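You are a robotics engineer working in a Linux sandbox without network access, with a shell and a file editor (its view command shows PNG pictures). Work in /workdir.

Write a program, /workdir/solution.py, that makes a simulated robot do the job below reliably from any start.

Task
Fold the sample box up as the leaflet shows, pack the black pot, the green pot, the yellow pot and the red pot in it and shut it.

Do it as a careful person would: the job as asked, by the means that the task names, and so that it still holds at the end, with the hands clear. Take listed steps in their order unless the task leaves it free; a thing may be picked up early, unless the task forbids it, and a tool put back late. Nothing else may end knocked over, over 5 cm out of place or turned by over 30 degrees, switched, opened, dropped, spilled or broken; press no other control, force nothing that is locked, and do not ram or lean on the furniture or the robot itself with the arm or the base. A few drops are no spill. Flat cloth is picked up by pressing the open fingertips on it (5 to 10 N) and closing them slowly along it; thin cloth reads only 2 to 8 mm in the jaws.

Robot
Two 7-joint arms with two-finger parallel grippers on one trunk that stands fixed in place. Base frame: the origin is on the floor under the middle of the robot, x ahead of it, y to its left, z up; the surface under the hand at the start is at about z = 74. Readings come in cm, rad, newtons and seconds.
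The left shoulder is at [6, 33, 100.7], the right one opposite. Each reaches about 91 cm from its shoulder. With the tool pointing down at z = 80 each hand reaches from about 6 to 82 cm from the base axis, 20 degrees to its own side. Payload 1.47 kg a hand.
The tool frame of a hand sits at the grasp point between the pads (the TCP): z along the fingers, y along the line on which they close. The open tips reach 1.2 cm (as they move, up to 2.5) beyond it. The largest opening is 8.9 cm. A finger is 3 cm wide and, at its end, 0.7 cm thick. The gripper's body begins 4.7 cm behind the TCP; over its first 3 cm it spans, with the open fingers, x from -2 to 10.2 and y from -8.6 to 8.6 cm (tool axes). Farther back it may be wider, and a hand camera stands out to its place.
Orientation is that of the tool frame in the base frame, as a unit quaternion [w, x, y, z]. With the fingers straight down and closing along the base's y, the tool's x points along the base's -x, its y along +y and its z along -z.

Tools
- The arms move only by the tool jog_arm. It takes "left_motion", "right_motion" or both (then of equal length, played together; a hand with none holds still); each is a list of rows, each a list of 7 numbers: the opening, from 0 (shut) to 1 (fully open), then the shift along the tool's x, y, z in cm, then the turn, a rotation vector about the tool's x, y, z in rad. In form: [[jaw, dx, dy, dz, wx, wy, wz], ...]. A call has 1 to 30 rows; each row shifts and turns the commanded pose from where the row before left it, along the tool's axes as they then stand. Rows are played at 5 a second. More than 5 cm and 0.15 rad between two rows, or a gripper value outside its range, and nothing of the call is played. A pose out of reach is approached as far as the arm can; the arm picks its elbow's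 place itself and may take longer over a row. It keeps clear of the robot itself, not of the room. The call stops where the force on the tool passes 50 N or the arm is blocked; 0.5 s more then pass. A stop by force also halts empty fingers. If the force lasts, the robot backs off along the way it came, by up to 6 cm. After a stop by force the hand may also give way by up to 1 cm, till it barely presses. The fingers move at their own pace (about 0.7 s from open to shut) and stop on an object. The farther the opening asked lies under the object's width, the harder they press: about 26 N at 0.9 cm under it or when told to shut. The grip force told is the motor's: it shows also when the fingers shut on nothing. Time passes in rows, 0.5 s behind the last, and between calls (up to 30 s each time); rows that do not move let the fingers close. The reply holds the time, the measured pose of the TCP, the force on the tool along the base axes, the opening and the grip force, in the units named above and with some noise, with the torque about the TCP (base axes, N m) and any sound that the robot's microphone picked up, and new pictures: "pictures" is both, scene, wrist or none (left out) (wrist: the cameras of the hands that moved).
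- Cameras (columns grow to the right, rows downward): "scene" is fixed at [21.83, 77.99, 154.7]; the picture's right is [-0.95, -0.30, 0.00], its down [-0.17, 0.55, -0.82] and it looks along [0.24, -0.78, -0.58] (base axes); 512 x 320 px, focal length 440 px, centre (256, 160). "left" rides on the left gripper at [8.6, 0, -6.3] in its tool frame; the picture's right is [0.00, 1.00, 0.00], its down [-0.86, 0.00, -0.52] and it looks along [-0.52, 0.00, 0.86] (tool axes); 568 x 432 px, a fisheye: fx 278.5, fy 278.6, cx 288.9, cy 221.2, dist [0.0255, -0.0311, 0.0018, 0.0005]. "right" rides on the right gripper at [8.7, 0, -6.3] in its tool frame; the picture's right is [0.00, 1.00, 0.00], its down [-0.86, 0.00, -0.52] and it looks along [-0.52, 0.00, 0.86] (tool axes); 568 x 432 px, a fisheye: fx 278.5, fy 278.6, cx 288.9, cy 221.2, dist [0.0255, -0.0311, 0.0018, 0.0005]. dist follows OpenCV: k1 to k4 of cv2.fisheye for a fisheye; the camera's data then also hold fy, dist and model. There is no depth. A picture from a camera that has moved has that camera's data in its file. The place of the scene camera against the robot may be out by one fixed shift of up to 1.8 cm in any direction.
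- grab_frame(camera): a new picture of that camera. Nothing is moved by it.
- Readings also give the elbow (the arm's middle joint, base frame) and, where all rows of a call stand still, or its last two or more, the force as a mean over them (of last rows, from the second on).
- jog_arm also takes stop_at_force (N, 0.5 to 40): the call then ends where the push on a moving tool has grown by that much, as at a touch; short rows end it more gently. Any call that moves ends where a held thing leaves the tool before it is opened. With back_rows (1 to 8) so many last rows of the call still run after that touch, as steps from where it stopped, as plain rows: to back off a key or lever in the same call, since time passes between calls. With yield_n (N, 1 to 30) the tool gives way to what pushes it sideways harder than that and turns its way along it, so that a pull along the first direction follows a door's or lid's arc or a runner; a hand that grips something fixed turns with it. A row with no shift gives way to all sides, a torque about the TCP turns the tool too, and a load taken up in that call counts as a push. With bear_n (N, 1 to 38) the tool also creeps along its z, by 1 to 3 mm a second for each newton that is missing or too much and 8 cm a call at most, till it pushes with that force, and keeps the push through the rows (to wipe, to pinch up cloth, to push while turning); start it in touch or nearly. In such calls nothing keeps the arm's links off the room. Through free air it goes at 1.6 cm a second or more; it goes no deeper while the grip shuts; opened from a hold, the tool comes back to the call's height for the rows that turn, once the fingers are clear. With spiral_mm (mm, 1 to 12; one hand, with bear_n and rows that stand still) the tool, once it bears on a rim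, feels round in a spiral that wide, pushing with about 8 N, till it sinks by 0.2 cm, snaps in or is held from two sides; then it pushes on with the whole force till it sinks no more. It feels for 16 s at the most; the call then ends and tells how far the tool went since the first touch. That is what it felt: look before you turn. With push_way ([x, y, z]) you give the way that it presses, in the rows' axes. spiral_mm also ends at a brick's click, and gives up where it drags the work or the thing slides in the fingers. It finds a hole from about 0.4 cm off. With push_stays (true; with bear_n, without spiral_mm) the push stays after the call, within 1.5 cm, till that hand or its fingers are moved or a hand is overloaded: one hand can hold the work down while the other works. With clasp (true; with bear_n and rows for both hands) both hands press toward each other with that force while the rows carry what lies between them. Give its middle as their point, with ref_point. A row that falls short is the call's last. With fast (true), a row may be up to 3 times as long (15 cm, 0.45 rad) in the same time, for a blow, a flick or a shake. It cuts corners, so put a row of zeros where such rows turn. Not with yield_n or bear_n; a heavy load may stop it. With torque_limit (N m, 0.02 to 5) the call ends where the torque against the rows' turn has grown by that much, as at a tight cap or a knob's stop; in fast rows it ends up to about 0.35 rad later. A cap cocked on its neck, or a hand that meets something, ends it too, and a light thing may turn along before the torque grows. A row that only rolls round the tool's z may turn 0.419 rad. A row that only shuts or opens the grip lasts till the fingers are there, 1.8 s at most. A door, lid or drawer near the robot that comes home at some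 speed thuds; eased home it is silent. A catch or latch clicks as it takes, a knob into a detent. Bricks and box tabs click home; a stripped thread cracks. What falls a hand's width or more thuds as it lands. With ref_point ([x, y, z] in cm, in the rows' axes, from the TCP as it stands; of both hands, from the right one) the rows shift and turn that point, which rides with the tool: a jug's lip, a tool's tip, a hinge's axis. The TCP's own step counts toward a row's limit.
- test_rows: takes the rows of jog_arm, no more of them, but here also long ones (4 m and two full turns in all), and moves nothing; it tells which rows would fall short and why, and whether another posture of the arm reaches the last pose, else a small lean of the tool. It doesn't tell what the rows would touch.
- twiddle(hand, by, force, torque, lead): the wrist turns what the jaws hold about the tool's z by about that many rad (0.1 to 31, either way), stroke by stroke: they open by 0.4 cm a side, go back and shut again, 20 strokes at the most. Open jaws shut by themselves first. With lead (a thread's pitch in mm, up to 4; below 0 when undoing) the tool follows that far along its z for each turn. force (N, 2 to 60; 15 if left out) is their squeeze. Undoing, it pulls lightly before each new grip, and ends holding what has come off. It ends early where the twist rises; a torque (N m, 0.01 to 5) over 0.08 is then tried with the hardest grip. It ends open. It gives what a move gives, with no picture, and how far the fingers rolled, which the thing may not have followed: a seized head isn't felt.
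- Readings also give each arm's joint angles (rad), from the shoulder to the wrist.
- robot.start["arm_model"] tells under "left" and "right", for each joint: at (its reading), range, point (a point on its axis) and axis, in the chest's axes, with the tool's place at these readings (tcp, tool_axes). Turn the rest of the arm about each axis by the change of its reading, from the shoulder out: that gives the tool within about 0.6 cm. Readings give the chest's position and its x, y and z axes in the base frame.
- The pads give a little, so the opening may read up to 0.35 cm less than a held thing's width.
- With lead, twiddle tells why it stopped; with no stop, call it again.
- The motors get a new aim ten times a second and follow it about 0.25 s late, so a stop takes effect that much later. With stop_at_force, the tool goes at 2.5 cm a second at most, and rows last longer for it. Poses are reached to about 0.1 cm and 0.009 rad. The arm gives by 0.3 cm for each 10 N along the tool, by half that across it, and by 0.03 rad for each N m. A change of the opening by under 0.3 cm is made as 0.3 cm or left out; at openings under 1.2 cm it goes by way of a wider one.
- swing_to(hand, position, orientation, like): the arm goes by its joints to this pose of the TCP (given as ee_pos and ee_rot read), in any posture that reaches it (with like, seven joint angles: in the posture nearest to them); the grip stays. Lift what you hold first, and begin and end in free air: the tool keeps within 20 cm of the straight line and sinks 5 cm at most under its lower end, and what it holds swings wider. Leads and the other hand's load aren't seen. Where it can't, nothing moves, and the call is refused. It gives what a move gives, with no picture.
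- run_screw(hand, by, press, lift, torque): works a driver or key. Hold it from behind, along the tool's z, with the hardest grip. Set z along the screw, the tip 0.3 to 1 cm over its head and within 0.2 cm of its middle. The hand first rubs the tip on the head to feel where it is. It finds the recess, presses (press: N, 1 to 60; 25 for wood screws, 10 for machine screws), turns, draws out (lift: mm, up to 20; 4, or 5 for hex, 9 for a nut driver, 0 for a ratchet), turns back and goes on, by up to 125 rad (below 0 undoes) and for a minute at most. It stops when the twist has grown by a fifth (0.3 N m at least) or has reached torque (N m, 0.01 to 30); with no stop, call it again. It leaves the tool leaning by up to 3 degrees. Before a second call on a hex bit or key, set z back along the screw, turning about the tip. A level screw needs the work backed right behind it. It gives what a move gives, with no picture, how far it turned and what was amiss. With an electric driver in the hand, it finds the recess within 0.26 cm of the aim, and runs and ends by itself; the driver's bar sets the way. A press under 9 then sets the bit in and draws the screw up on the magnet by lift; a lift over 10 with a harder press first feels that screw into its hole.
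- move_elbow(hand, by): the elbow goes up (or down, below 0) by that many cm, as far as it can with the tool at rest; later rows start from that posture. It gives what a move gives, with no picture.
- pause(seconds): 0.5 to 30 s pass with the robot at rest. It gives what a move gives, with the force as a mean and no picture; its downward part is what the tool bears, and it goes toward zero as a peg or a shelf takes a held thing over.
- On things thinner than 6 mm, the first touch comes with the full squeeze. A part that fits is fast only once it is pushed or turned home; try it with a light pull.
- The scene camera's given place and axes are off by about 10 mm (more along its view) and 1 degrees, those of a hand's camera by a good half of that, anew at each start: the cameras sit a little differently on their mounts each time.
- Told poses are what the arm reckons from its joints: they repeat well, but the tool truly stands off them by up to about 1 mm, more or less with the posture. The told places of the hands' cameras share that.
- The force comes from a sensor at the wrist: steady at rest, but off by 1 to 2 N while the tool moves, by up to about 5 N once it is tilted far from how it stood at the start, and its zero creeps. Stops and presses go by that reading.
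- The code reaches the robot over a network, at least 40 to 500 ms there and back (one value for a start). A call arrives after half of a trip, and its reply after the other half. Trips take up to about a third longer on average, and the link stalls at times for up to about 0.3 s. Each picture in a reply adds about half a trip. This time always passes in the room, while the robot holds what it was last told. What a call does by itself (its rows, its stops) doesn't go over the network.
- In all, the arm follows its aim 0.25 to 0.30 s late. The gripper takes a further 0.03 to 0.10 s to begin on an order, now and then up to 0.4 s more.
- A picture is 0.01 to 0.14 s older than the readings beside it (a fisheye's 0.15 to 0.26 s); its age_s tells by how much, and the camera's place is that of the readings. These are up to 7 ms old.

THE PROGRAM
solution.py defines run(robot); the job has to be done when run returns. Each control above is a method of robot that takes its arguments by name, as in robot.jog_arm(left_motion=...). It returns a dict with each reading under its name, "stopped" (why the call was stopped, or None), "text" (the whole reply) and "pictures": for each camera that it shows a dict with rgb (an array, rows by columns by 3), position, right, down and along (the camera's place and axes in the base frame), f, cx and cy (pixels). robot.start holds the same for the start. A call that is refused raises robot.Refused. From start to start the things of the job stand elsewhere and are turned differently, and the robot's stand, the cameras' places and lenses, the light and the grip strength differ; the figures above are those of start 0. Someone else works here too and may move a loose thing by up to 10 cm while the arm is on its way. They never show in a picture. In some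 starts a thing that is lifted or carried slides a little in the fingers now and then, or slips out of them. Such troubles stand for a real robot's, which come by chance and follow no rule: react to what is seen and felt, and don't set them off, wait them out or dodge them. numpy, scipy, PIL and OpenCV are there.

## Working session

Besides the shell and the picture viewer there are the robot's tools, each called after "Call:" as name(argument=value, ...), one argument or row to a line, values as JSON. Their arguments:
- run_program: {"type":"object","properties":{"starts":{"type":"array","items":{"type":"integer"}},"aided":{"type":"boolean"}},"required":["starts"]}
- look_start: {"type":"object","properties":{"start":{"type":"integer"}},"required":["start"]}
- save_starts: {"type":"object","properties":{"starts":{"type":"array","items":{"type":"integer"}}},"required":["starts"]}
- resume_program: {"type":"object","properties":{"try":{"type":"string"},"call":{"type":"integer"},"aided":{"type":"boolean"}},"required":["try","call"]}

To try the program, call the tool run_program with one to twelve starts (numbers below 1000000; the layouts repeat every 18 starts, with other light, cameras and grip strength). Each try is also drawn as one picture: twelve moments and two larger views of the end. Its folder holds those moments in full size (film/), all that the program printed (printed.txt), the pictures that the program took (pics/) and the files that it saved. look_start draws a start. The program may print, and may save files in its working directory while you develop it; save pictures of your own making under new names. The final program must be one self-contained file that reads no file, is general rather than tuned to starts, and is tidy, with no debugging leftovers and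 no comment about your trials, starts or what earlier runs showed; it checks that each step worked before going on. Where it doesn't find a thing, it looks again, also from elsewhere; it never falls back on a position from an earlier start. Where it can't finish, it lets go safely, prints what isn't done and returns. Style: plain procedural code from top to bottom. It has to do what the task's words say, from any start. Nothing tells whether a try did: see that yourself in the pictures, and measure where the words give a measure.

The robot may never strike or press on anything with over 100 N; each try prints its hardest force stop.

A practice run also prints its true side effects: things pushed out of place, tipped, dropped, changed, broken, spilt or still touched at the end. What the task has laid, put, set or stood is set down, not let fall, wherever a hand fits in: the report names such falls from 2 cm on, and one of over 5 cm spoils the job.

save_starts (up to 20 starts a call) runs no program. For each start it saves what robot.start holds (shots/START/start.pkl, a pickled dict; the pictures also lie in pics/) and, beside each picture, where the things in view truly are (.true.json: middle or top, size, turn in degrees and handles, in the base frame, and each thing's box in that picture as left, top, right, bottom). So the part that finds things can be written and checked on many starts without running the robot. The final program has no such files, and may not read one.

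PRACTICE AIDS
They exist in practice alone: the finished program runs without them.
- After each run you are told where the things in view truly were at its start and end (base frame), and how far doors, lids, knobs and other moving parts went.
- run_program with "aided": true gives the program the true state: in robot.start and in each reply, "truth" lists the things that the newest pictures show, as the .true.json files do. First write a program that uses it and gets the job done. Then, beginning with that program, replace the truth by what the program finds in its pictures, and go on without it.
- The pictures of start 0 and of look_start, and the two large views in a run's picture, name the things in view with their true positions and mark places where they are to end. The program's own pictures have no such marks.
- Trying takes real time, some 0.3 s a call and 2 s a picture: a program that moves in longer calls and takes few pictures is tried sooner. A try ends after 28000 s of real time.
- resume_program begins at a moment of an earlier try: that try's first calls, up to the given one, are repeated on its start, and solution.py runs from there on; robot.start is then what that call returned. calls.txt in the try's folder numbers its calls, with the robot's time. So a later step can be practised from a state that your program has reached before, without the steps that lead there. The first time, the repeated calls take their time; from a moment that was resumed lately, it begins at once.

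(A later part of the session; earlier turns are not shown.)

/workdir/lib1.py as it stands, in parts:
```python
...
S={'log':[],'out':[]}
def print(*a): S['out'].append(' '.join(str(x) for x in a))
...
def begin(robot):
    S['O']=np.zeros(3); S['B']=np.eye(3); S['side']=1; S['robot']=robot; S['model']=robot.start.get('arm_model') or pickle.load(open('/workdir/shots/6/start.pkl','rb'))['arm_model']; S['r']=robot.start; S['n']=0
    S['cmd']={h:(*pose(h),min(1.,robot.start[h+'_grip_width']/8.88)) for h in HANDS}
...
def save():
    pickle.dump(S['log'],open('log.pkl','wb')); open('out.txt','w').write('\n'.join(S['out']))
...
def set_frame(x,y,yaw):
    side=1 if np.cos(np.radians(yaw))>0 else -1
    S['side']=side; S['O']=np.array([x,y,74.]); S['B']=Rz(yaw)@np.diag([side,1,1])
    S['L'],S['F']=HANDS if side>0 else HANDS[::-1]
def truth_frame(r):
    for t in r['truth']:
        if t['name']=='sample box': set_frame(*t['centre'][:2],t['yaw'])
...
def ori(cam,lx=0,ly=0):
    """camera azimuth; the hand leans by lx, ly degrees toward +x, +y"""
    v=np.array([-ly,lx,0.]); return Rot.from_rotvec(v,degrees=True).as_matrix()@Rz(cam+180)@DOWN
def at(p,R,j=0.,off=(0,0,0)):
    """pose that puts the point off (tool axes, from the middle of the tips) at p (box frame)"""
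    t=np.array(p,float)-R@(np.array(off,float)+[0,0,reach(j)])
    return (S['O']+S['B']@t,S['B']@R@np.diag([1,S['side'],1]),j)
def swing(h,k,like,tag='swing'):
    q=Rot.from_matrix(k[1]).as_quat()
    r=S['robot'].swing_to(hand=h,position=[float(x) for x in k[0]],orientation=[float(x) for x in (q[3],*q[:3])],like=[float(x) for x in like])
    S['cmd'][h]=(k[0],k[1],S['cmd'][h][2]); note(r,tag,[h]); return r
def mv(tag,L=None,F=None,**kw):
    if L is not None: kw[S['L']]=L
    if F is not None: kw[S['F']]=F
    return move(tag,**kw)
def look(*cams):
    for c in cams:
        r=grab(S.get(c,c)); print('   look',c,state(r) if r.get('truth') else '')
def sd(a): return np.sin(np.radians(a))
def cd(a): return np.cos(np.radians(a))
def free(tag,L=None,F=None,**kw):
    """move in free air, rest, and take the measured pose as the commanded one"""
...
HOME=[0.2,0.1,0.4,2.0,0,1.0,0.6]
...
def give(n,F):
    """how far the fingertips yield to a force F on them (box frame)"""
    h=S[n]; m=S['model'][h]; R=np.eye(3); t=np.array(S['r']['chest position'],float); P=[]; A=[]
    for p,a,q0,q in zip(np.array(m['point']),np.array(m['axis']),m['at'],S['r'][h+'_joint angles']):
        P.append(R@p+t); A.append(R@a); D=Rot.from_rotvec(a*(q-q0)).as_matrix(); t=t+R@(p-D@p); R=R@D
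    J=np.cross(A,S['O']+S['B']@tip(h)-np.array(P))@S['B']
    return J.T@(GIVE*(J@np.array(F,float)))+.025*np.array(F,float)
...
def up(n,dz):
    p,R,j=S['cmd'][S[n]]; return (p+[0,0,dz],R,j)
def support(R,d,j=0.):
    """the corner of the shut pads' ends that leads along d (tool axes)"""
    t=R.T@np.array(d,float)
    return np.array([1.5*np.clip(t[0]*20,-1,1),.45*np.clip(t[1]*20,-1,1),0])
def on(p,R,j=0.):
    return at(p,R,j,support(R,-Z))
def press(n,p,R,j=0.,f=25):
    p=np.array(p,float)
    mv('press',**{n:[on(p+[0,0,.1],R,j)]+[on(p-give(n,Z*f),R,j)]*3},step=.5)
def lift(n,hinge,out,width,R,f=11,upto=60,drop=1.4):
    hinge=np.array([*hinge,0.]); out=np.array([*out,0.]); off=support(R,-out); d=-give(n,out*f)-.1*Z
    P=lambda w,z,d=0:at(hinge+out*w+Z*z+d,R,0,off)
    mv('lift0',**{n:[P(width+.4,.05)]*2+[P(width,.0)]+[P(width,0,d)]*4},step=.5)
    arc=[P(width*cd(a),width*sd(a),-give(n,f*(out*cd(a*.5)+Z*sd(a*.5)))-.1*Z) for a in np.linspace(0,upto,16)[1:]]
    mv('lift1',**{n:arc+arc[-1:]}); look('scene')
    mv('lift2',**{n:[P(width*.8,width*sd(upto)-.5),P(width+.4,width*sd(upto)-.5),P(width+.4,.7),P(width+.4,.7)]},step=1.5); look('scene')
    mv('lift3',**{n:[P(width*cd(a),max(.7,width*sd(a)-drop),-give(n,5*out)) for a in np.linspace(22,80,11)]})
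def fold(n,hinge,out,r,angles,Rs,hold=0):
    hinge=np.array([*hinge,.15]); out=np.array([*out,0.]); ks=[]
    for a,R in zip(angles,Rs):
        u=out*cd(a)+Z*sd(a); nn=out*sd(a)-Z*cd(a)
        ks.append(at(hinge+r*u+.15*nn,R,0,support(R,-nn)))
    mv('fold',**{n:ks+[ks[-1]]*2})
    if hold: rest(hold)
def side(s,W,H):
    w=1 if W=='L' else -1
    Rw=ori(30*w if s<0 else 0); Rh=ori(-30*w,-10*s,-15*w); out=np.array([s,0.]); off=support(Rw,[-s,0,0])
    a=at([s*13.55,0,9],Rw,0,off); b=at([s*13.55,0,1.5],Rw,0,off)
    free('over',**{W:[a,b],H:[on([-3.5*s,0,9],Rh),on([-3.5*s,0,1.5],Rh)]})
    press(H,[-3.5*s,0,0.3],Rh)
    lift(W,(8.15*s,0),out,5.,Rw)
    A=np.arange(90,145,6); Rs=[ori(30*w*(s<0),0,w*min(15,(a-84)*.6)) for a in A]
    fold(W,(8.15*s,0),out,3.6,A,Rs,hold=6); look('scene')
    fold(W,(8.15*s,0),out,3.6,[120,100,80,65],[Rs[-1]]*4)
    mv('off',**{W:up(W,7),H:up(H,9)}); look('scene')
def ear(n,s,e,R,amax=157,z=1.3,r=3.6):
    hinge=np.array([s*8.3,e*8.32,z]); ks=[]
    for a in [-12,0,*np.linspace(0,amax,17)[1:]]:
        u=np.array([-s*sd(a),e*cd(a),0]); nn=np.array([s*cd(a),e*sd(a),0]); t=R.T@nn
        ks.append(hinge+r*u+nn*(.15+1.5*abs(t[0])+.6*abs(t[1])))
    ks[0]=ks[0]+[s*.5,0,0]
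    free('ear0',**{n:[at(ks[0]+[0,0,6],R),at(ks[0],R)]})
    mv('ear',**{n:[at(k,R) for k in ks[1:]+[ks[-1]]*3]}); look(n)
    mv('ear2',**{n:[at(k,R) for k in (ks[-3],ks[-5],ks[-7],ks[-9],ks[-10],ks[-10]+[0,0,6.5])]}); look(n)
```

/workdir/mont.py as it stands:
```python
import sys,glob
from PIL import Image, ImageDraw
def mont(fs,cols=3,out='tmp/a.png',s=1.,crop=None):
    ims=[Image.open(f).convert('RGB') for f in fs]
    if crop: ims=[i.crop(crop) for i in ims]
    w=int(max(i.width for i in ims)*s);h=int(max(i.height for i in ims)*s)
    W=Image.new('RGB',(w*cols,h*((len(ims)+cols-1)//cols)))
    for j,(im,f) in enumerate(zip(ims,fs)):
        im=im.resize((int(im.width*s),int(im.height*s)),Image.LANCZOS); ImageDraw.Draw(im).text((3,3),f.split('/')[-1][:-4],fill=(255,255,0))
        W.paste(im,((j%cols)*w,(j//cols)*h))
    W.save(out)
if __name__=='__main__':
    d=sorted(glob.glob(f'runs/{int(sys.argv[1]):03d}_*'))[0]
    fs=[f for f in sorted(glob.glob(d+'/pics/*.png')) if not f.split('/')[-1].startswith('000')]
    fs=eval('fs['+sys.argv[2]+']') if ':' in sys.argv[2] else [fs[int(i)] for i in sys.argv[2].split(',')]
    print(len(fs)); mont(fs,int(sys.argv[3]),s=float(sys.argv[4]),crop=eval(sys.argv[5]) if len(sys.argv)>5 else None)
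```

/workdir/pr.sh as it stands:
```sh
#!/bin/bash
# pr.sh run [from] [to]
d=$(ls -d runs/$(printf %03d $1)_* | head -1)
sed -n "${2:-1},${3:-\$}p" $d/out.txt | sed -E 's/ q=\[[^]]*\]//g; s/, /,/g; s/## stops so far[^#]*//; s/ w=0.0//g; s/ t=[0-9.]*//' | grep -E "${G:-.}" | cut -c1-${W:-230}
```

Call:
run_program(
  starts=[6],
  aided=true,
)

```text
start 6: the program ran to its end; ended at 99 s after 44 calls; force stops 0; side effects: sb box is still touched; sb box front is still touched; picture: runs/017_start6/film.png
truly, at the start (base frame, cm): sample box middle [43.3, 0.1, 74.1], turned 0.0 degrees; black pot middle [64.6, 12.4, 75.2], turned 44.0 degrees; sample box inside top [43.3, 0.3, 74.3], turned 0.0 degrees; green pot middle [66.7, -5.2, 75.2], turned 45.0 degrees; yellow pot middle [63.0, -26.1, 75.2], turned 1.0 degrees; red pot middle [66.8, -14.3, 75.2], turned 59.0 degrees; sample box inner wall middle [43.3, -16.9, 74.1], turned to -0.0 degrees (shut 90.0, open 0.0); sample box wall top middle [43.3, -14.0, 74.1], turned to -0.0 degrees (shut 90.0, open 0.0); sample box front wall middle [43.3, -11.1, 74.1], turned to -0.0 degrees (shut 90.0, open 0.0); sample box left front ear middle [32.6, -11.1, 74.1], turned to -0.0 degrees (shut 90.0, open 0.0); sample box right front ear middle [54.0, -11.2, 74.1], turned to -0.0 degrees (shut 90.0, open 0.0); sample box left back ear middle [32.6, 11.3, 74.1], turned to 0.0 degrees (shut 90.0, open 0.0); sample box back wall middle [43.3, 11.3, 74.1], turned to -0.0 degrees (shut 90.0, open 0.0); sample box left lid wing middle [33.7, 22.4, 74.1], turned to 0.0 degrees (shut 90.0, open 0.0); sample box lid middle [43.4, 22.0, 74.1], turned to 0.0 degrees (shut 90.0, open 0.0); sample box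 left side middle [32.6, 0.1, 74.1], turned to -0.0 degrees (shut 90.0, open 0.0)
truly, at the end (base frame, cm): sample box middle [43.3, 0.1, 74.1], turned 0.0 degrees; black pot middle [64.6, 12.4, 75.2], turned 44.0 degrees; sample box inside top [43.3, 0.3, 74.3], turned 0.0 degrees; green pot middle [66.7, -5.2, 75.2], turned 45.0 degrees; yellow pot middle [63.0, -26.1, 75.2], turned 1.0 degrees; red pot middle [66.8, -14.3, 75.2], turned 59.0 degrees; sample box front wall middle [43.2, -11.1, 74.1], turned to -0.0 degrees (shut 90.0, open 0.0); sample box wall top middle [43.2, -14.0, 74.1], turned to 0.2 degrees (shut 90.0, open 0.0); sample box left back ear middle [37.4, 8.8, 77.3], turned to 82.5 degrees (shut 90.0, open 0.0); sample box inner wall middle [43.2, -16.9, 74.2], turned to -0.0 degrees (shut 90.0, open 0.0); sample box left front ear middle [34.5, -11.1, 76.6], turned to -0.5 degrees (shut 90.0, open 0.0); sample box right front ear middle [52.1, -11.2, 76.6], turned to -1.2 degrees (shut 90.0, open 0.0); sample box back wall middle [43.4, 11.3, 74.2], turned to 0.1 degrees (shut 90.0, open 0.0); sample box left side middle [34.6, 0.1, 76.6], turned to 76.9 degrees (shut 90.0, open 0.0); sample box right side middle [52.1, 0.0, 76.6], turned to 76.0 degrees (shut 90.0, open 0.0); sample box right back ear middle [49.4, 8.8, 77.3], turned to 81.3 degrees (shut 90.0, open 0.0)
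truly, parts that move: sample box inner wall turns from 90 (shut) to 0 (open) degrees: -0 at the start, -0 to -0 on the way, -0 at the end; sample box wall top turns from 90 (shut) to 0 (open) degrees: -0 at the start, -0 to 0.2 on the way, 0.2 at the end; sample box front wall turns from 90 (shut) to 0 (open) degrees: -0 at the start, -0 to -0 on the way, -0 at the end; sample box left front ear turns from 90 (shut) to 0 (open) degrees: -0 at the start, -7.8 to -0 on the way, -0.5 at the end; sample box right front ear turns from 90 (shut) to 0 (open) degrees: -0 at the start, -2.1 to -0 on the way, -1.2 at the end; sample box left back ear turns from 90 (shut) to 0 (open) degrees: 0 at the start, -7.7 to 154.9 on the way, 82.5 at the end; sample box back wall turns from 90 (shut) to 0 (open) degrees: -0 at the start, -0 to 0.1 on the way, 0.1 at the end; sample box left lid wing turns from 90 (shut) to 0 (open) degrees: 0 at the start, 0 to 0 on the way, 0 at the end
```

```bash
cd /workdir; G='press|lift|look|rest|ear |STOP' ./pr.sh 17
```

```text
4 press | l tip=[-2.78,-0.08,0.4] e=[0.7,-0.54,1.54] 1.8 F=[2.3,-0.6,22.7]
5 lift0 | r tip=[14.74,-0.05,0.05] e=[0.87,-0.22,0.51] 1.3 F=[11.8,-0.1,1.1]
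6 lift1 | r tip=[12.16,-0.06,4.51] e=[0.87,-0.09,1.07] 1.4 F=[10.0,-1.0,9.8]
   look scene sR=61 box=[-0.1,0.0,0.1],0.0,0
7 lift2 | r tip=[14.99,-0.04,0.7] e=[-0.06,-0.03,0.0] 0.3 F=[0.2,0.1,0.5]
   look scene sR=28 box=[-0.1,0.0,0.1],0.0,0
8 lift3 | r tip=[10.3,0.07,3.44] e=[0.14,-0.01,0.08] 0.5 F=[3.6,-0.5,0.4]
10 rest | r tip=[7.03,0.37,2.92] e=[0.18,-0.07,0.41] 0.6 F=[3.5,-1.7,4.8]
   look scene sR=135 eRF=-2 eRB=-2 box=[-0.1,0.0,0.1],0.0,0
   look scene sR=79 eRF=-1 eRB=-1 box=[-0.1,0.0,0.1],0.0,0
15 press | r tip=[2.4,1.04,0.62] e=[0.54,0.43,1.44] 1.5 F=[-0.6,0.3,24.4]
16 lift0 | l tip=[-14.71,-0.38,0.1] e=[-0.74,0.04,-0.01] 1.0 F=[-13.4,2.6,6.1]
17 lift1 | l tip=[-12.17,-0.36,4.51] e=[-0.52,-0.07,0.36] 0.7 F=[-12.2,3.9,12.6]
   look scene sR=79 sL=61 eRF=-1 eRB=-1 box=[0.0,0.0,0.1],0.0,0
18 lift2 | l tip=[-15.15,-0.37,0.72] e=[-0.08,-0.02,0.02] 0.2 F=[0.0,0.4,0.2]
   look scene sR=79 sL=28 eRF=-1 eRB=-1 box=[0.0,0.0,0.1],0.0,0
19 lift3 | l tip=[-10.42,-0.4,3.58] e=[-0.2,-0.01,-0.04] 0.3 F=[-3.6,-0.1,-0.1]
21 rest | l tip=[-7.08,-0.46,2.69] e=[-0.22,-0.11,0.21] 0.3 F=[-5.6,-0.1,5.7]
   look scene sR=79 sL=138 eRF=-1 eLF=-8 eRB=-1 eLB=-8 box=[0.0,0.0,0.1],0.0,0
   look scene sR=79 sL=81 eRF=-1 eRB=-1 box=[0.0,0.0,0.1],0.0,0
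26 press | r tip=[-0.05,-9.01,0.26] e=[0.62,0.37,1.33] 1.0 F=[1.3,-1.3,24.2] w=5.03
28 ear | l tip=[5.27,5.7,1.3] e=[-0.0,0.01,0.0] 0.1 F=[-0.8,0.6,0.2]
   look L sR=76 sL=81 eRF=-1 eRB=153 box=[0.0,0.0,0.1],0.0,0
   look L sR=76 sL=81 eRF=-1 eRB=81 box=[0.0,0.0,0.1],0.0,0
31 ear | l tip=[-5.21,5.69,1.39] e=[0.06,-0.01,0.09] 0.0 F=[0.6,0.2,0.1]
   look L sR=76 sL=77 eRF=-1 eRB=81 eLB=155 box=[0.0,0.0,0.1],0.0,0
   look L sR=76 sL=77 eRF=-1 eRB=81 eLB=82 box=[0.0,0.0,0.1],0.0,0
```

```bash
cd /workdir; cat >> lib1.py <<'E'
def chain(t1,roll,r):
    """point r along the inner wall's outer face"""
    d=lambda a:np.array([0,-cd(a),sd(a)]); t=t1+roll
    return np.array([0,-8.65,.15])+5.1*d(t1)+.68*d(t1+roll/2)+r*d(t)+.15*d(t-90)
def resume(robot,x=43.3,y=.1,yaw=0):
    begin(robot); set_frame(x,y,yaw)
    free('resync',L=up('L',4),F=up('F',4))
def front():
    R=ori(-60); Rh=ori(30,0,20); out=np.array([0,-1.,0]); off=support(R,-out)
    free('over',L=[up('L',6),on([0,3.5,8],Rh),on([0,3.5,1.5],Rh)],F=[up('F',2),at([0,-19.55,8],R,0,off),at([0,-19.55,1.5],R,0,off)])
    press('L',[0,3.5,.3],Rh)
    lift('F',(0,-14.1),(0,-1),5.05,R,last=False)
    ks=[]
    for t in range(20,90,6):
        t1=.55*(t-20); ks.append(at(chain(t1,t-t1,4.72)-1.4*Z-give('F',3*out),R,0,off))
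    mv('raise',F=ks); look('scene')
    ks=[]
    for t in range(92,181,4):
        t1=min(90,.55*(t-20)); u=np.clip((t-92)/40,0,1); w=5.2*np.clip((t-130)/40,0,1)
        Rk=ori(-60+60*u,0,-15*np.clip((t-120)/50,0,1)); o=support(Rk,[0,1,0])*[1-u,1,1]-[0,w/2,0]
        ks.append(at(chain(t1,t-t1,3.2),Rk,w/8.89,o))
    mv('over',F=ks+ks[-1:]*2); look('scene','F')
    for ts in (range(185,231,5),range(235,271,5)):
        ks=[]
        for t in ts:
            p=chain(90,t-90,3.2); w=p[1]+8.8+np.clip((215-t)/35,0,1)
            ks.append(at(p,ori(0,0,-15*np.clip((250-t)/70,0,1)),w/8.89,[0,-w/2,0]))
        mv('down',F=ks+ks[-1:]*2); look('scene')
    p,R,j=S['cmd'][S['F']]
    mv('pinch',F=[(p,R,0)]*4); look('scene')
    mv('open',F=[(p,R,.4)]*3+[(p+7*Z,R,.4)]); look('scene','F')
E
python3 - <<'E'
s=open('/workdir/lib1.py').read()
s=s.replace("upto=60,drop=1.4):","upto=60,drop=1.4,last=True):").replace("    mv('lift3'","    if last: mv('lift3'")
open('/workdir/lib1.py','w').write(s)
E
cat lib1.py > solution.py; cat >> solution.py <<'E'
def run(robot):
  try:
    resume(robot); L,F=S['L'],S['F']; R=ori(0)
    free('over',F=[up('F',4),at([0,-14,9],ori(0,0,-10))],L=[up('L',0),at([0,9,9],R,.55),at([0,9,1.5],R,.55)]); press('L',[0,9,.3],R,.55)
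    for s in (1,-1): ear('F',s,-1,ori(0,0,-10),amax=166)
    front()
  finally: save()
E
tail -3 runs/017_start6/calls.txt | cut -c1-150
```

```text
42 96.0 s grab_frame
43 98.3 s jog_arm
44 98.5 s grab_frame
```

Call:
resume_program(
  try="017_start6",
  call=44,
  aided=true,
)

```text
start 6: the program ran to its end; ended at 162 s after 34 calls; force stops 1, the hardest at 50 N; side effects: sb box is still touched; picture: runs/018_start6/film.png
truly, at the start (base frame, cm): sample box middle [43.3, 0.1, 74.1], turned 0.0 degrees; black pot middle [64.6, 12.4, 75.2], turned 44.0 degrees; sample box inside top [43.3, 0.3, 74.3], turned 0.0 degrees; green pot middle [66.7, -5.2, 75.2], turned 45.0 degrees; yellow pot middle [63.0, -26.1, 75.2], turned 1.0 degrees; red pot middle [66.8, -14.3, 75.2], turned 59.0 degrees; sample box inner wall middle [43.3, -16.9, 74.1], turned to -0.0 degrees (shut 90.0, open 0.0); sample box wall top middle [43.3, -14.0, 74.1], turned to -0.0 degrees (shut 90.0, open 0.0); sample box front wall middle [43.3, -11.1, 74.1], turned to -0.0 degrees (shut 90.0, open 0.0); sample box left front ear middle [32.6, -11.1, 74.1], turned to -0.0 degrees (shut 90.0, open 0.0); sample box right front ear middle [54.0, -11.2, 74.1], turned to -0.0 degrees (shut 90.0, open 0.0); sample box left back ear middle [32.6, 11.3, 74.1], turned to 0.0 degrees (shut 90.0, open 0.0); sample box back wall middle [43.3, 11.3, 74.1], turned to -0.0 degrees (shut 90.0, open 0.0); sample box left lid wing middle [33.7, 22.4, 74.1], turned to 0.0 degrees (shut 90.0, open 0.0); sample box lid middle [43.4, 22.0, 74.1], turned to 0.0 degrees (shut 90.0, open 0.0); sample box left side middle [32.6, 0.1, 74.1], turned to -0.0 degrees (shut 90.0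, open 0.0)
truly, at the end (base frame, cm): sample box middle [43.3, 1.2, 74.1], turned 1.0 degrees; black pot middle [64.6, 12.4, 75.2], turned 44.0 degrees; sample box inside top [43.3, 1.4, 74.3], turned 1.0 degrees; green pot middle [66.7, -5.2, 75.2], turned 45.0 degrees; yellow pot middle [63.0, -26.1, 75.2], turned 1.0 degrees; red pot middle [66.8, -14.3, 75.2], turned 59.0 degrees; sample box left side middle [34.8, 1.1, 76.7], turned to 81.7 degrees (shut 90.0, open 0.0); sample box inner wall middle [43.4, -10.0, 81.0], turned to 59.4 degrees (shut 90.0, open 0.0); sample box left back ear middle [37.4, 10.0, 77.1], turned to 79.7 degrees (shut 90.0, open 0.0); sample box back wall middle [43.2, 12.4, 74.1], turned to 0.0 degrees (shut 90.0, open 0.0); sample box right back ear middle [49.0, 10.0, 77.2], turned to 81.0 degrees (shut 90.0, open 0.0); sample box right side middle [51.9, 1.3, 76.7], turned to 79.8 degrees (shut 90.0, open 0.0); sample box wall top middle [43.4, -10.8, 78.4], turned to 2.5 degrees (shut 90.0, open 0.0); sample box left front ear middle [37.7, -7.3, 77.1], turned to 87.0 degrees (shut 90.0, open 0.0); sample box front wall middle [43.4, -9.1, 76.2], turned to 51.5 degrees (shut 90.0, open 0.0); sample box right front ear middle [49.1, -7.2, 77.2], turned to 87.0 degrees (shut 90.0, open 0.0)
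truly, parts that move: sample box inner wall turns from 90 (shut) to 0 (open) degrees: -0 at the start, -0 to 101.4 on the way, 59.4 at the end; sample box wall top turns from 90 (shut) to 0 (open) degrees: -0 at the start, -0 to 12.7 on the way, 2.5 at the end; sample box front wall turns from 90 (shut) to 0 (open) degrees: -0 at the start, -0.2 to 91.4 on the way, 51.5 at the end; sample box left front ear turns from 90 (shut) to 0 (open) degrees: -0 at the start, -7.8 to 163 on the way, 87 at the end; sample box right front ear turns from 90 (shut) to 0 (open) degrees: -0 at the start, -2.1 to 162.9 on the way, 87 at the end; sample box left back ear turns from 90 (shut) to 0 (open) degrees: 0 at the start, -7.7 to 154.9 on the way, 79.7 at the end; sample box back wall turns from 90 (shut) to 0 (open) degrees: -0 at the start, -0 to 0.1 on the way, 0 at the end; sample box left lid wing turns from 90 (shut) to 0 (open) degrees: 0 at the start, 0 to 0 on the way, 0 at the end
```

```bash
cd /workdir; ./pr.sh 18 4
```

```text
4 ear0 | r tip=[11.23,-11.53,1.31] e=[-0.03,-0.04,0.01] 0.3 F=[0.5,-0.3,0.9]
5 ear | r tip=[5.68,-5.31,1.28] e=[-0.06,-0.05,-0.02] 0.3 F=[0.2,-0.5,0.7]
   look F sR=75 sL=77 eRF=163 eRB=81 eLB=82 box=[0.0,0.0,0.1],0.0,0
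6 ear2 | r tip=[5.17,-10.57,7.85] e=[-0.05,-0.05,0.05] 0.4 F=[0.6,-0.4,0.9]
   look F sR=75 sL=77 eRF=87 eRB=81 eLB=82 box=[0.0,0.0,0.1],0.0,0
7 ear0 | r tip=[-11.33,-11.51,1.29] e=[-0.09,-0.02,-0.01] 0.3 F=[0.4,-0.4,0.4]
8 ear | r tip=[-5.76,-5.34,1.3] e=[-0.04,-0.08,0.0] 0.3 F=[1.0,0.0,0.9]
   look F sR=75 sL=77 eRF=87 eLF=163 eRB=81 eLB=82 box=[0.0,0.0,0.1],0.0,0
9 ear2 | r tip=[-5.29,-10.53,7.86] e=[-0.09,-0.01,0.06] 0.3 F=[0.0,-0.5,0.7]
   look F sR=75 sL=77 eLF=87 eRB=81 eLB=82 box=[0.0,0.0,0.1],0.0,0
10 over | l tip=[-1.14,2.55,1.91] e=[-0.08,0.13,0.01] 0.4 F=[-0.2,0.0,0.0] | r tip=[0.29,-21.11,1.55] e=[-0.08,-0.03,0.05] 0.3 F=[0.0,-0.3,0.9]
11 press | l tip=[-1.0,2.41,0.57] e=[0.66,-0.37,1.15] 1.5 F=[1.5,-0.3,19.7]
12 lift0 | r tip=[0.34,-20.78,0.02] e=[-0.06,-0.71,0.06] 0.9 F=[-2.1,-12.7,5.1]
13 lift1 | r tip=[0.38,-18.02,4.52] e=[0.14,-0.38,0.46] 0.4 F=[-2.9,-9.2,11.6]
   look scene sR=75 sL=77 eRF=87 eLF=87 eRB=81 eLB=80 wt=10 iw=55 box=[0.0,0.0,0.1],0.0,0
14 lift2 | r tip=[0.34,-21.09,0.65] e=[-0.01,-0.02,-0.05] 0.3 F=[0.2,-0.5,0.7]
   look scene sR=75 sL=77 eRF=87 eLF=87 eRB=81 eLB=80 wt=1 iw=25 box=[0.0,0.0,0.1],0.0,0
15 raise | r tip=[0.4,-14.98,7.16] e=[0.04,-0.06,0.08] 0.2 F=[0.6,-2.7,1.0]
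   look scene sR=75 sL=77 eRF=87 eLF=87 eRB=81 eLB=80 fw=29 wt=13 iw=52 box=[0.0,0.0,0.1],0.0,0
16 over | r tip=[0.11,-7.82,5.59] e=[0.11,0.23,0.5] 1.0 F=[-1.1,1.5,10.7] w=5.07
   look scene sR=76 sL=77 eRF=100 eLF=95 eRB=81 eLB=80 fw=90 wt=11 iw=74 box=[0.0,0.1,0.1],0.0,0
   look F sR=76 sL=77 eRF=100 eLF=95 eRB=81 eLB=80 fw=90 wt=11 iw=74 box=[0.0,0.1,0.1],0.0,0
17 down | r tip=[0.18,-6.55,5.13] e=[0.16,0.72,1.99] 1.4 F=[-14.0,-1.7,42.7] w=4.33
   look scene sR=80 sL=79 eRF=102 eLF=96 eRB=81 eLB=80 fw=91 wt=5 iw=90 box=[0.0,0.0,0.1],0.0,0
18 down | r tip=[0.22,-6.8,5.17] e=[0.0,0.0,0.0] 0.0 F=[-2.5,-9.6,11.4] w=3.63 STOP row 5 (right hand): the force on the tool passed its limit at 50 N (t 
   look scene sR=82 sL=80 eRF=101 eLF=95 eRB=81 eLB=80 fw=91 wt=8 iw=93 box=[0.0,0.1,0.1],0.0,0
19 pinch | r tip=[0.32,-7.21,5.2] e=[0.1,-0.39,0.1] 0.6 F=[-3.9,-14.0,14.1] w=2.46 
   look scene sR=84 sL=81 eRF=99 eLF=94 eRB=81 eLB=80 fw=91 wt=7 iw=101 box=[0.1,0.2,0.1],0.0,0
20 open | r tip=[0.15,-6.6,11.85] e=[-0.08,0.21,-0.31] 0.6 F=[0.3,-0.3,1.1] w=3.51 
   look scene sR=80 sL=82 eRF=87 eLF=87 eRB=81 eLB=80 fw=52 wt=2 iw=59 box=[0.0,1.1,0.1],1.0,0
   look F sR=80 sL=82 eRF=87 eLF=87 eRB=81 eLB=80 fw=52 wt=2 iw=59 box=[0.0,1.1,0.1],1.0,0
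```

```bash
cd /workdir; python3 - <<'E'
s=open('/workdir/lib1.py').read()
s=s.replace("ks.append(at(hinge+r*u+.15*nn,R,0,support(R,-nn)))","ks.append(at(hinge+r*u+.15*nn-give(n,nn*(f(a) if f else 0)),R,0,support(R,-nn)))")
s=s.replace("angles,Rs,hold=0):","angles,Rs,hold=0,f=None):")
s=s.replace("A=np.arange(90,145,6);","A=np.arange(90,151,6);").replace("A,Rs,hold=6); look('scene')","A,Rs,hold=6,f=lambda a:4.5+max(0,a-130)*.3); look('scene')")
s=s.replace("[120,100,80,65],[Rs[-1]]*4)","[130,110,90,75],[Rs[-1]]*4)")
a=s.index("def ear("); b=s.index("def chain(")
s=s[:a]+'''def ear(n,s,e,amax=166,z=.9,r=3.6):
    hinge=np.array([s*8.15,e*8.32,z]); ks=[]
    for a in [-20,0,*np.linspace(0,amax,17)[1:]]:
        u=np.array([-s*sd(a),e*cd(a),0]); nn=np.array([s*cd(a),e*sd(a),0]); R=ori(0,-s*10*np.clip((a-70)/60,0,1),e*10)
        t=R.T@nn; p=hinge+r*u+nn*(.15+1.5*abs(t[0])+.5*abs(t[1]))
        ks.append((p,R))
    p,R=ks[0]
    free('ear0',**{n:[at(p+6.5*Z,R),at(p,R)]})
    mv('ear',**{n:[at(*k) for k in ks[1:]+[ks[-1]]*12]}); look(n)
    p,R=ks[-10]
    mv('ear2',**{n:[at(*k) for k in (ks[-3],ks[-5],ks[-7],ks[-9],ks[-10],(p+6.5*Z,R))]}); look(n)
'''+s[b:]
s=s.replace(".68*d(t1+roll/2)",".68*d(t1+roll*np.interp(roll,[90,180],[.25,.5]))")
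s=s.replace("t1=.55*(t-20); ks","t1=.62*(t-20); ks").replace("t1=min(90,.55*(t-20))","t1=min(90,.62*(t-20))")
s=s.replace("mv('lift1',**{n:arc+arc[-1:]}); look('scene')","mv('lift1',**{n:arc+arc[-1:]})").replace("step=1.5); look('scene')","step=1.5)")
open('/workdir/lib1.py','w').write(s)
E
cat lib1.py > solution.py; cat >> solution.py <<'E'
def run(robot):
  try:
    begin(robot); truth_frame(robot.start); L,F=S['L'],S['F']
    swing(L,at([0,18,20],ori(0),0),HOME); swing(F,at([0,-18,20],ori(0),0),HOME)
    side(1,'F','L')
    mv('sw',L=at([0,14,12],ori(30,0,15)),F=at([0,-14,12],ori(-30,0,-15)))
    side(-1,'L','F')
    R=ori(0)
    mv('sw',L=at([0,14,12],ori(30,0,15)),F=at([0,-14,12],ori(-30,0,-15)))
    free('over',F=[at([0,-9,8],R,.55),at([0,-9,1.5],R,.55)]); press('F',[0,-9,.3],R,.55)
    for s in (1,-1): ear('L',s,1)
    free('over',F=[up('F',9),at([0,-14,9],ori(0,0,-10))],L=[up('L',0),at([0,9,9],R,.55),at([0,9,1.5],R,.55)]); press('L',[0,9,.3],R,.55)
    for s in (1,-1): ear('F',s,-1)
    front()
  finally: save()
E
```

```text
(no output)
```

Call:
run_program(
  starts=[6],
  aided=true,
)

```text
start 6: the program ran to its end; ended at 169 s after 71 calls; force stops 1, the hardest at 50 N; side effects: sb box is still touched; picture: runs/019_start6/film.png
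truly, at the start (base frame, cm): sample box middle [43.3, 0.1, 74.1], turned 0.0 degrees; black pot middle [64.6, 12.4, 75.2], turned 44.0 degrees; sample box inside top [43.3, 0.3, 74.3], turned 0.0 degrees; green pot middle [66.7, -5.2, 75.2], turned 45.0 degrees; yellow pot middle [63.0, -26.1, 75.2], turned 1.0 degrees; red pot middle [66.8, -14.3, 75.2], turned 59.0 degrees; sample box inner wall middle [43.3, -16.9, 74.1], turned to -0.0 degrees (shut 90.0, open 0.0); sample box wall top middle [43.3, -14.0, 74.1], turned to -0.0 degrees (shut 90.0, open 0.0); sample box front wall middle [43.3, -11.1, 74.1], turned to -0.0 degrees (shut 90.0, open 0.0); sample box left front ear middle [32.6, -11.1, 74.1], turned to -0.0 degrees (shut 90.0, open 0.0); sample box right front ear middle [54.0, -11.2, 74.1], turned to -0.0 degrees (shut 90.0, open 0.0); sample box left back ear middle [32.6, 11.3, 74.1], turned to 0.0 degrees (shut 90.0, open 0.0); sample box back wall middle [43.3, 11.3, 74.1], turned to -0.0 degrees (shut 90.0, open 0.0); sample box left lid wing middle [33.7, 22.4, 74.1], turned to 0.0 degrees (shut 90.0, open 0.0); sample box lid middle [43.4, 22.0, 74.1], turned to 0.0 degrees (shut 90.0, open 0.0); sample box left side middle [32.6, 0.1, 74.1], turned to -0.0 degrees (shut 90.0, open 0.0)
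truly, at the end (base frame, cm): sample box middle [42.4, 2.0, 74.1], turned -1.0 degrees; black pot middle [64.6, 12.4, 75.2], turned 44.0 degrees; sample box inside top [42.4, 2.2, 74.3], turned -1.0 degrees; green pot middle [66.7, -5.2, 75.2], turned 45.0 degrees; yellow pot middle [63.0, -26.1, 75.2], turned 1.0 degrees; red pot middle [66.8, -14.3, 75.2], turned 59.0 degrees; sample box right side middle [51.7, 1.8, 76.4], turned to 63.1 degrees (shut 90.0, open 0.0); sample box right front ear middle [48.9, -6.2, 77.7], turned to 95.3 degrees (shut 90.0, open 0.0); sample box right back ear middle [49.4, 10.1, 77.7], turned to 90.5 degrees (shut 90.0, open 0.0); sample box back wall middle [42.7, 13.2, 74.1], turned to 0.1 degrees (shut 90.0, open 0.0); sample box left side middle [31.7, 2.3, 74.2], turned to 0.2 degrees (shut 90.0, open 0.0); sample box front wall middle [42.1, -9.2, 74.2], turned to 0.0 degrees (shut 90.0, open 0.0); sample box wall top middle [42.0, -12.1, 74.2], turned to 0.0 degrees (shut 90.0, open 0.0); sample box inner wall middle [42.0, -15.0, 74.2], turned to -0.1 degrees (shut 90.0, open 0.0); sample box left back ear middle [32.0, 13.4, 74.2], turned to 0.8 degrees (shut 90.0, open 0.0); sample box left front ear middle [31.4, -9.0, 74.2], turned to 0.2 degrees (shut 90.0, open 0.0)
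truly, parts that move: sample box inner wall turns from 90 (shut) to 0 (open) degrees: -0 at the start, -0.1 to -0 on the way, -0.1 at the end; sample box wall top turns from 90 (shut) to 0 (open) degrees: -0 at the start, -0 to 0.2 on the way, 0 at the end; sample box front wall turns from 90 (shut) to 0 (open) degrees: -0 at the start, -0 to 0.1 on the way, 0 at the end; sample box left front ear turns from 90 (shut) to 0 (open) degrees: -0 at the start, -0 to 0.2 on the way, 0.2 at the end; sample box right front ear turns from 90 (shut) to 0 (open) degrees: -0 at the start, -27.9 to 168.9 on the way, 95.3 at the end; sample box left back ear turns from 90 (shut) to 0 (open) degrees: 0 at the start, 0 to 0.8 on the way, 0.8 at the end; sample box back wall turns from 90 (shut) to 0 (open) degrees: -0 at the start, -0 to 0.1 on the way, 0.1 at the end; sample box left lid wing turns from 90 (shut) to 0 (open) degrees: 0 at the start, 0 to 0 on the way, 0 at the end
```

```bash
cd /workdir; G='look|rest|raise|down|pinch|STOP|##| over . r' ./pr.sh 19
```

```text
10 rest | r tip=[6.63,0.33,2.28] e=[0.65,0.0,0.95] 0.9 F=[5.5,-1.5,11.8]
   look scene sR=147 eRF=-28 eRB=-28 box=[0.0,0.0,0.1],0.0,0
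   look scene sR=86 eRF=-12 eRB=-12 box=[0.0,0.0,0.1],0.0,0
21 rest | l tip=[-6.5,-0.16,1.85] e=[-0.04,0.0,0.03] 0.3 F=[-0.1,0.2,-0.2]
   look scene sR=86 eRF=-12 eRB=-12 box=[0.0,0.0,0.1],0.0,0
   look scene sR=86 eRF=-12 eRB=-12 box=[0.0,0.0,0.1],0.0,0
25 over | r tip=[0.0,-8.99,1.49] e=[0.0,0.02,-0.01] 0.4 F=[0.2,-0.3,0.6] w=4.88
   look L sR=81 eRF=-12 eRB=162 box=[0.0,0.0,0.1],0.0,0
   look L sR=81 eRF=-12 eRB=91 box=[0.0,0.0,0.1],0.0,0
   look L sR=81 eRF=-12 eRB=91 box=[0.0,0.0,0.1],0.0,0
   look L sR=81 eRF=-12 eRB=91 box=[0.0,0.0,0.1],0.0,0
33 over | l tip=[-5.02,10.39,7.36] e=[0.0,0.0,0.0] 0.0 F=[-0.3,0.2,-0.4] | r tip=[-0.81,-9.51,6.41] e=[0.0,0.0,0.0] 0.0 F=[0.2,-0.4,0.3] w=4.8 STOP row 3 (right hand): the held thing left the tool; the commanded pose 
35 ear0 | r tip=[13.01,-11.42,2.78] e=[0.0,0.0,0.0] 0.0 F=[-0.3,0.4,-0.4] STOP row 8 (left hand): the force on the tool passed its limit at 50 N (th 
   look F sR=63 eRF=169 eRB=90 eLB=1 box=[-0.9,1.9,0.1],-1.0,0
   look F sR=63 eRF=95 eRB=90 eLB=1 box=[-0.9,1.9,0.1],-1.0,0
   look F sR=63 eRF=95 eRB=90 eLB=1 box=[-0.9,1.9,0.1],-1.0,0
   look F sR=63 eRF=95 eRB=90 eLB=1 box=[-0.9,1.9,0.1],-1.0,0
46 raise | r tip=[0.29,-14.81,7.31] e=[-0.08,-0.06,-0.03] 0.3 F=[-0.2,-0.7,0.7] 
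   look scene sR=63 eRF=95 eRB=90 eLB=1 box=[-0.9,1.9,0.1],-1.0,0
47 over | r tip=[-0.02,-8.2,5.2] e=[-0.02,-0.06,-0.04] 0.1 F=[0.0,-0.6,0.6] w=5.23 
   look scene sR=63 eRF=95 eRB=90 eLB=1 box=[-0.9,1.9,0.1],-1.0,0
   look F sR=63 eRF=95 eRB=90 eLB=1 box=[-0.9,1.9,0.1],-1.0,0
48 down | r tip=[-0.09,-7.46,3.16] e=[-0.1,-0.11,-0.02] 0.2 F=[0.1,-0.2,1.0] w=2.89 
   look scene sR=63 eRF=95 eRB=90 eLB=1 box=[-0.9,1.9,0.1],-1.0,0
49 down | r tip=[-0.08,-8.41,2.02] e=[-0.08,-0.09,-0.02] 0.3 F=[0.0,0.0,0.6] w=1.01 
   look scene sR=63 eRF=95 eRB=90 eLB=1 box=[-0.9,1.9,0.1],-1.0,0
50 pinch | r tip=[-0.1,-8.41,2.09] e=[-0.1,-0.09,-0.01] 0.3 F=[0.1,-0.2,0.9] 
   look scene sR=63 eRF=95 eRB=90 eLB=1 box=[-0.9,1.9,0.1],-1.0,0
   look scene sR=63 eRF=95 eRB=90 eLB=1 box=[-0.9,1.9,0.1],-1.0,0
   look F sR=63 eRF=95 eRB=90 eLB=1 box=[-0.9,1.9,0.1],-1.0,0
```

```bash
cd /workdir; ./pr.sh 19 14 24; W=400 ./pr.sh 19 41 43; python3 mont.py 19 2,3 2 1.3
```

```text
   look scene sR=86 eRF=-12 eRB=-12 box=[0.0,0.0,0.1],0.0,0
13 sw | l tip=[0.04,14.01,12.02] e=[0.03,0.02,0.02] 0.3 F=[-0.3,0.0,-0.1] | r tip=[-0.03,-14.01,12.02] e=[-0.04,-0.01,0.02] 0.2 F=[0.7,-0.2,0.3]
14 over | l tip=[-15.13,-0.38,1.5] e=[-0.06,-0.02,0.0] 0.3 F=[0.0,0.3,0.0] | r tip=[2.44,1.03,2.0] e=[-0.03,-0.05,0.02] 0.1 F=[0.4,0.1,-0.1]
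15 press | r tip=[2.41,1.01,0.63] e=[0.54,0.4,1.44] 1.4 F=[0.4,1.2,22.1]
16 lift0 | l tip=[-14.65,-0.47,0.18] e=[-0.68,-0.04,0.07] 0.8 F=[-12.4,0.4,4.7]
17 lift1 | l tip=[-11.6,-0.27,4.15] e=[0.03,0.04,0.0] 0.2 F=[-0.3,0.2,0.0]
18 lift2 | l tip=[-15.11,-0.37,0.72] e=[-0.04,-0.01,0.02] 0.2 F=[-0.1,0.3,0.0]
19 lift3 | l tip=[-10.22,-0.39,3.62] e=[-0.01,0.01,0.0] 0.2 F=[-0.2,0.2,0.1]
20 fold | l tip=[-6.51,-0.16,1.84] e=[-0.04,0.0,0.02] 0.3 F=[-0.4,0.2,-0.1]
21 rest | l tip=[-6.5,-0.16,1.85] e=[-0.04,0.0,0.03] 0.3 F=[-0.1,0.2,-0.2]
   look scene sR=86 eRF=-12 eRB=-12 box=[0.0,0.0,0.1],0.0,0
33 over | l tip=[-5.02,10.39,7.36] e=[0.0,0.0,0.0] 0.0 F=[-0.3,0.2,-0.4] | r tip=[-0.81,-9.51,6.41] e=[0.0,0.0,0.0] 0.0 F=[0.2,-0.4,0.3] w=4.8 STOP row 3 (right hand): the held thing left the tool; the commanded pose 
34 press | l tip=[-0.08,8.95,0.35] e=[0.56,-0.31,1.28] 0.7 F=[-0.6,1.8,23.7] w=5.07
35 ear0 | r tip=[13.01,-11.42,2.78] e=[0.0,0.0,0.0] 0.0 F=[-0.3,0.4,-0.4] STOP row 8 (left hand): the force on the tool passed its limit at 50 N (th 
2
```

View /workdir/tmp/a.png

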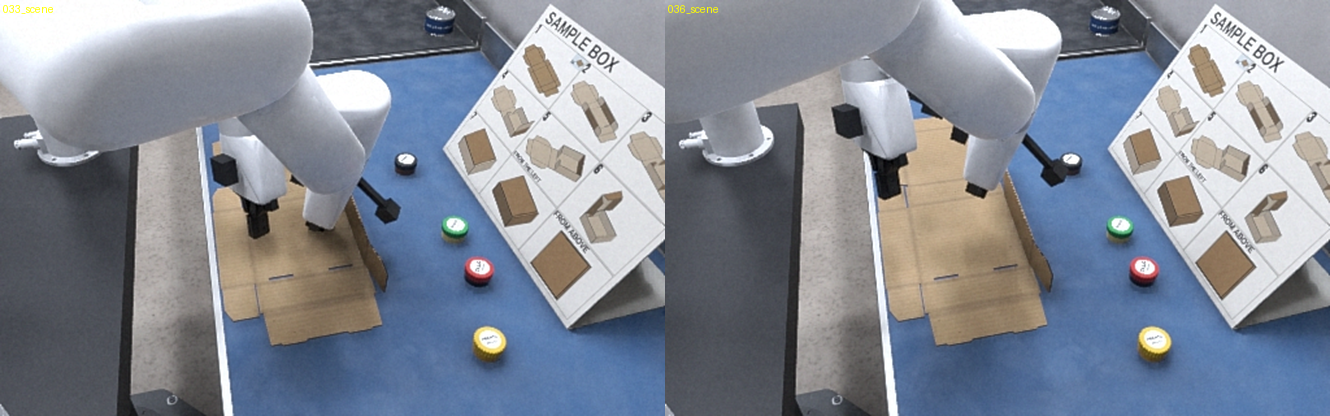

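```bash
cd /workdir; python3 - <<'E'
import pickle
L=pickle.load(open('runs/019_start6/log.pkl','rb'))
L=[l for l in L if l[0]!='grab']
for i in (31,32,33,34):
    tag,r,c=L[i]
    print(tag,r['clock'],{k[5:]:r[k] for k in r if k.startswith('left_') and k[5:] in('ee_pos','force','mean force','joint angles','gripper_force','elbow')},'R',r['right_elbow'],r['right_gripper_force'],r['stopped'])
E
ls runs/019_start6/film; cat runs/019_start6/calls.txt | sed -n 42,48p
```

```text
ear2 101.6 {'ee_pos': [38.29, 10.92, 83.74], 'force': [-0.3, 0.0, -0.2], 'gripper_force': 22.8, 'joint angles': [-0.138, -0.11, 0.696, 2.576, 0.398, 0.597, 0.236], 'elbow': [7.31, 29.82, 130.3]} R [18.9, -28.8, 127.18] 6.4 None
over 103.1 {'ee_pos': [38.29, 10.91, 83.77], 'force': [-0.3, 0.2, -0.4], 'gripper_force': 22.7, 'joint angles': [-0.138, -0.11, 0.695, 2.573, 0.398, 0.602, 0.236], 'elbow': [7.31, 29.82, 130.3]} R [13.89, -29.69, 129.19] 0.1 stopped in row 3 (right hand): the held thing left the tool; the commanded pose is now the measured one
press 109.2 {'ee_pos': [43.19, 9.05, 76.62], 'force': [-0.6, 1.8, 23.7], 'mean force': [-1.02, 2.23, 24.49], 'gripper_force': 6.3, 'joint angles': [0.037, 0.323, 0.515, 2.349, -0.333, 0.524, 0.819], 'elbow': [19.51, 29.91, 126.99]} R [13.89, -29.69, 129.19] 0.0 None
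ear0 111.7 {'ee_pos': [43.09, 9.09, 76.76], 'force': [-1.6, -2.0, 3.9], 'mean force': [-1.11, 2.07, 25.47], 'gripper_force': 3.3, 'joint angles': [0.035, 0.318, 0.518, 2.351, -0.325, 0.532, 0.81], 'elbow': [19.39, 29.89, 127.09]} R [23.41, -31.0, 124.7] 22.9 stopped in row 8 (left hand): the force on the tool passed its limit at 50 N (the readings are from after the stop); the commanded pose is now the measured one
00_0s.png
01_20s.png
02_35s.png
03_46s.png
04_67s.png
05_71s.png
06_93s.png
07_109s.png
08_139s.png
09_157s.png
10_164s.png
11_169s.png
42 109.2 s jog_arm
43 111.7 s jog_arm
44 118.2 s jog_arm
45 118.4 s grab_frame
46 120.6 s jog_arm
47 120.8 s grab_frame
48 123.4 s jog_arm
```

```bash
cd /workdir; cat lib1.py > solution.py; cat >> solution.py <<'E'
def run(robot):
  try:
    begin(robot); truth_frame(robot.start); L,F=S['L'],S['F']
    swing(L,at([0,24,20],ori(0),0),HOME); swing(F,at([-10,-24,20],ori(0),0),HOME)
    R=ori(0)
    for x in (-9,-13.15,-13.65,-14.15,-14.65,-15.15,-16.15):
        free('o',F=at([x,-24,1],R,0,(1.5,0,0)))
        mv('t',F=[at([x,-24,-.3],R,0,(1.5,0,0))]*4)
        mv('o',F=at([x,-24,1],R,0,(1.5,0,0)))
    mv('o',F=at([-20,-18,6],R,0,(1.5,0,0))); look('F')
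  finally: save()
E
```

```text
(no output)
```

Call:
run_program(
  starts=[6],
  aided=true,
)

```text
start 6: the program ran to its end; ended at 37 s after 25 calls; force stops 0; side effects: none; picture: runs/020_start6/film.png
truly, at the start (base frame, cm): sample box middle [43.3, 0.1, 74.1], turned 0.0 degrees; black pot middle [64.6, 12.4, 75.2], turned 44.0 degrees; sample box inside top [43.3, 0.3, 74.3], turned 0.0 degrees; green pot middle [66.7, -5.2, 75.2], turned 45.0 degrees; yellow pot middle [63.0, -26.1, 75.2], turned 1.0 degrees; red pot middle [66.8, -14.3, 75.2], turned 59.0 degrees; sample box inner wall middle [43.3, -16.9, 74.1], turned to -0.0 degrees (shut 90.0, open 0.0); sample box wall top middle [43.3, -14.0, 74.1], turned to -0.0 degrees (shut 90.0, open 0.0); sample box front wall middle [43.3, -11.1, 74.1], turned to -0.0 degrees (shut 90.0, open 0.0); sample box left front ear middle [32.6, -11.1, 74.1], turned to -0.0 degrees (shut 90.0, open 0.0); sample box right front ear middle [54.0, -11.2, 74.1], turned to -0.0 degrees (shut 90.0, open 0.0); sample box left back ear middle [32.6, 11.3, 74.1], turned to 0.0 degrees (shut 90.0, open 0.0); sample box back wall middle [43.3, 11.3, 74.1], turned to -0.0 degrees (shut 90.0, open 0.0); sample box left lid wing middle [33.7, 22.4, 74.1], turned to 0.0 degrees (shut 90.0, open 0.0); sample box lid middle [43.4, 22.0, 74.1], turned to 0.0 degrees (shut 90.0, open 0.0); sample box left side middle [32.6, 0.1, 74.1], turned to -0.0 degrees (shut 90.0, open 0.0)
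truly, at the end (base frame, cm): sample box middle [43.3, 0.1, 74.1], turned 0.0 degrees; black pot middle [64.6, 12.4, 75.2], turned 44.0 degrees; sample box inside top [43.3, 0.3, 74.3], turned 0.0 degrees; green pot middle [66.7, -5.2, 75.2], turned 45.0 degrees; yellow pot middle [63.0, -26.1, 75.2], turned 1.0 degrees; red pot middle [66.8, -14.3, 75.2], turned 59.0 degrees; sample box left front ear middle [32.6, -11.1, 74.1], turned to -0.0 degrees (shut 90.0, open 0.0); sample box lid middle [43.4, 22.0, 74.1], turned to 0.0 degrees (shut 90.0, open 0.0); sample box left side middle [32.6, 0.1, 74.1], turned to -0.0 degrees (shut 90.0, open 0.0); sample box inner wall middle [43.3, -16.9, 74.1], turned to -0.0 degrees (shut 90.0, open 0.0); sample box wall top middle [43.3, -14.0, 74.1], turned to -0.0 degrees (shut 90.0, open 0.0); sample box lid flap middle [43.4, 32.3, 74.1], turned to 0.0 degrees (shut 90.0, open 0.0); sample box front wall middle [43.3, -11.1, 74.1], turned to -0.0 degrees (shut 90.0, open 0.0); sample box left lid wing middle [33.7, 22.4, 74.1], turned to 0.0 degrees (shut 90.0, open 0.0); sample box right lid wing middle [53.1, 22.3, 74.1], turned to 0.0 degrees (shut 90.0, open 0.0); sample box back wall middle [43.3, 11.3, 74.1], turned to -0.0 degrees (shut 90.0, open 0.0)
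truly, parts that move: sample box inner wall turns from 90 (shut) to 0 (open) degrees: -0 at the start, -0 to -0 on the way, -0 at the end; sample box wall top turns from 90 (shut) to 0 (open) degrees: -0 at the start, -0 to -0 on the way, -0 at the end; sample box front wall turns from 90 (shut) to 0 (open) degrees: -0 at the start, -0 to -0 on the way, -0 at the end; sample box left front ear turns from 90 (shut) to 0 (open) degrees: -0 at the start, -0 to -0 on the way, -0 at the end; sample box right front ear turns from 90 (shut) to 0 (open) degrees: -0 at the start, -0 to -0 on the way, -0 at the end; sample box left back ear turns from 90 (shut) to 0 (open) degrees: 0 at the start, 0 to 0 on the way, 0 at the end; sample box back wall turns from 90 (shut) to 0 (open) degrees: -0 at the start, -0 to -0 on the way, -0 at the end; sample box left lid wing turns from 90 (shut) to 0 (open) degrees: 0 at the start, 0 to 0 on the way, 0 at the end
```

```bash
cd /workdir; G=' t ' ./pr.sh 20;  python3 mont.py 20 0 1 1.3
```

```text
4 t | r tip=[-10.5,-24.03,-0.01] e=[0.0,-0.02,0.29] 0.3 F=[-1.4,-2.1,9.3]
7 t | r tip=[-14.57,-23.99,-0.02] e=[0.07,0.02,0.28] 0.4 F=[-2.7,-2.2,10.2]
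10 t | r tip=[-15.13,-24.0,-0.31] e=[0.02,0.0,-0.01] 0.2 F=[0.3,0.2,1.0]
13 t | r tip=[-15.69,-24.01,-0.29] e=[-0.04,0.0,0.01] 0.3 F=[0.2,0.0,0.4]
16 t | r tip=[-16.1,-24.01,-0.3] e=[0.05,-0.01,0.0] 0.2 F=[0.3,-0.1,0.7]
19 t | r tip=[-16.67,-24.02,-0.34] e=[-0.02,-0.02,-0.04] 0.2 F=[0.1,-0.2,0.4]
22 t | r tip=[-17.64,-24.03,-0.32] e=[0.01,-0.03,-0.02] 0.2 F=[0.1,0.4,1.1]
1
```

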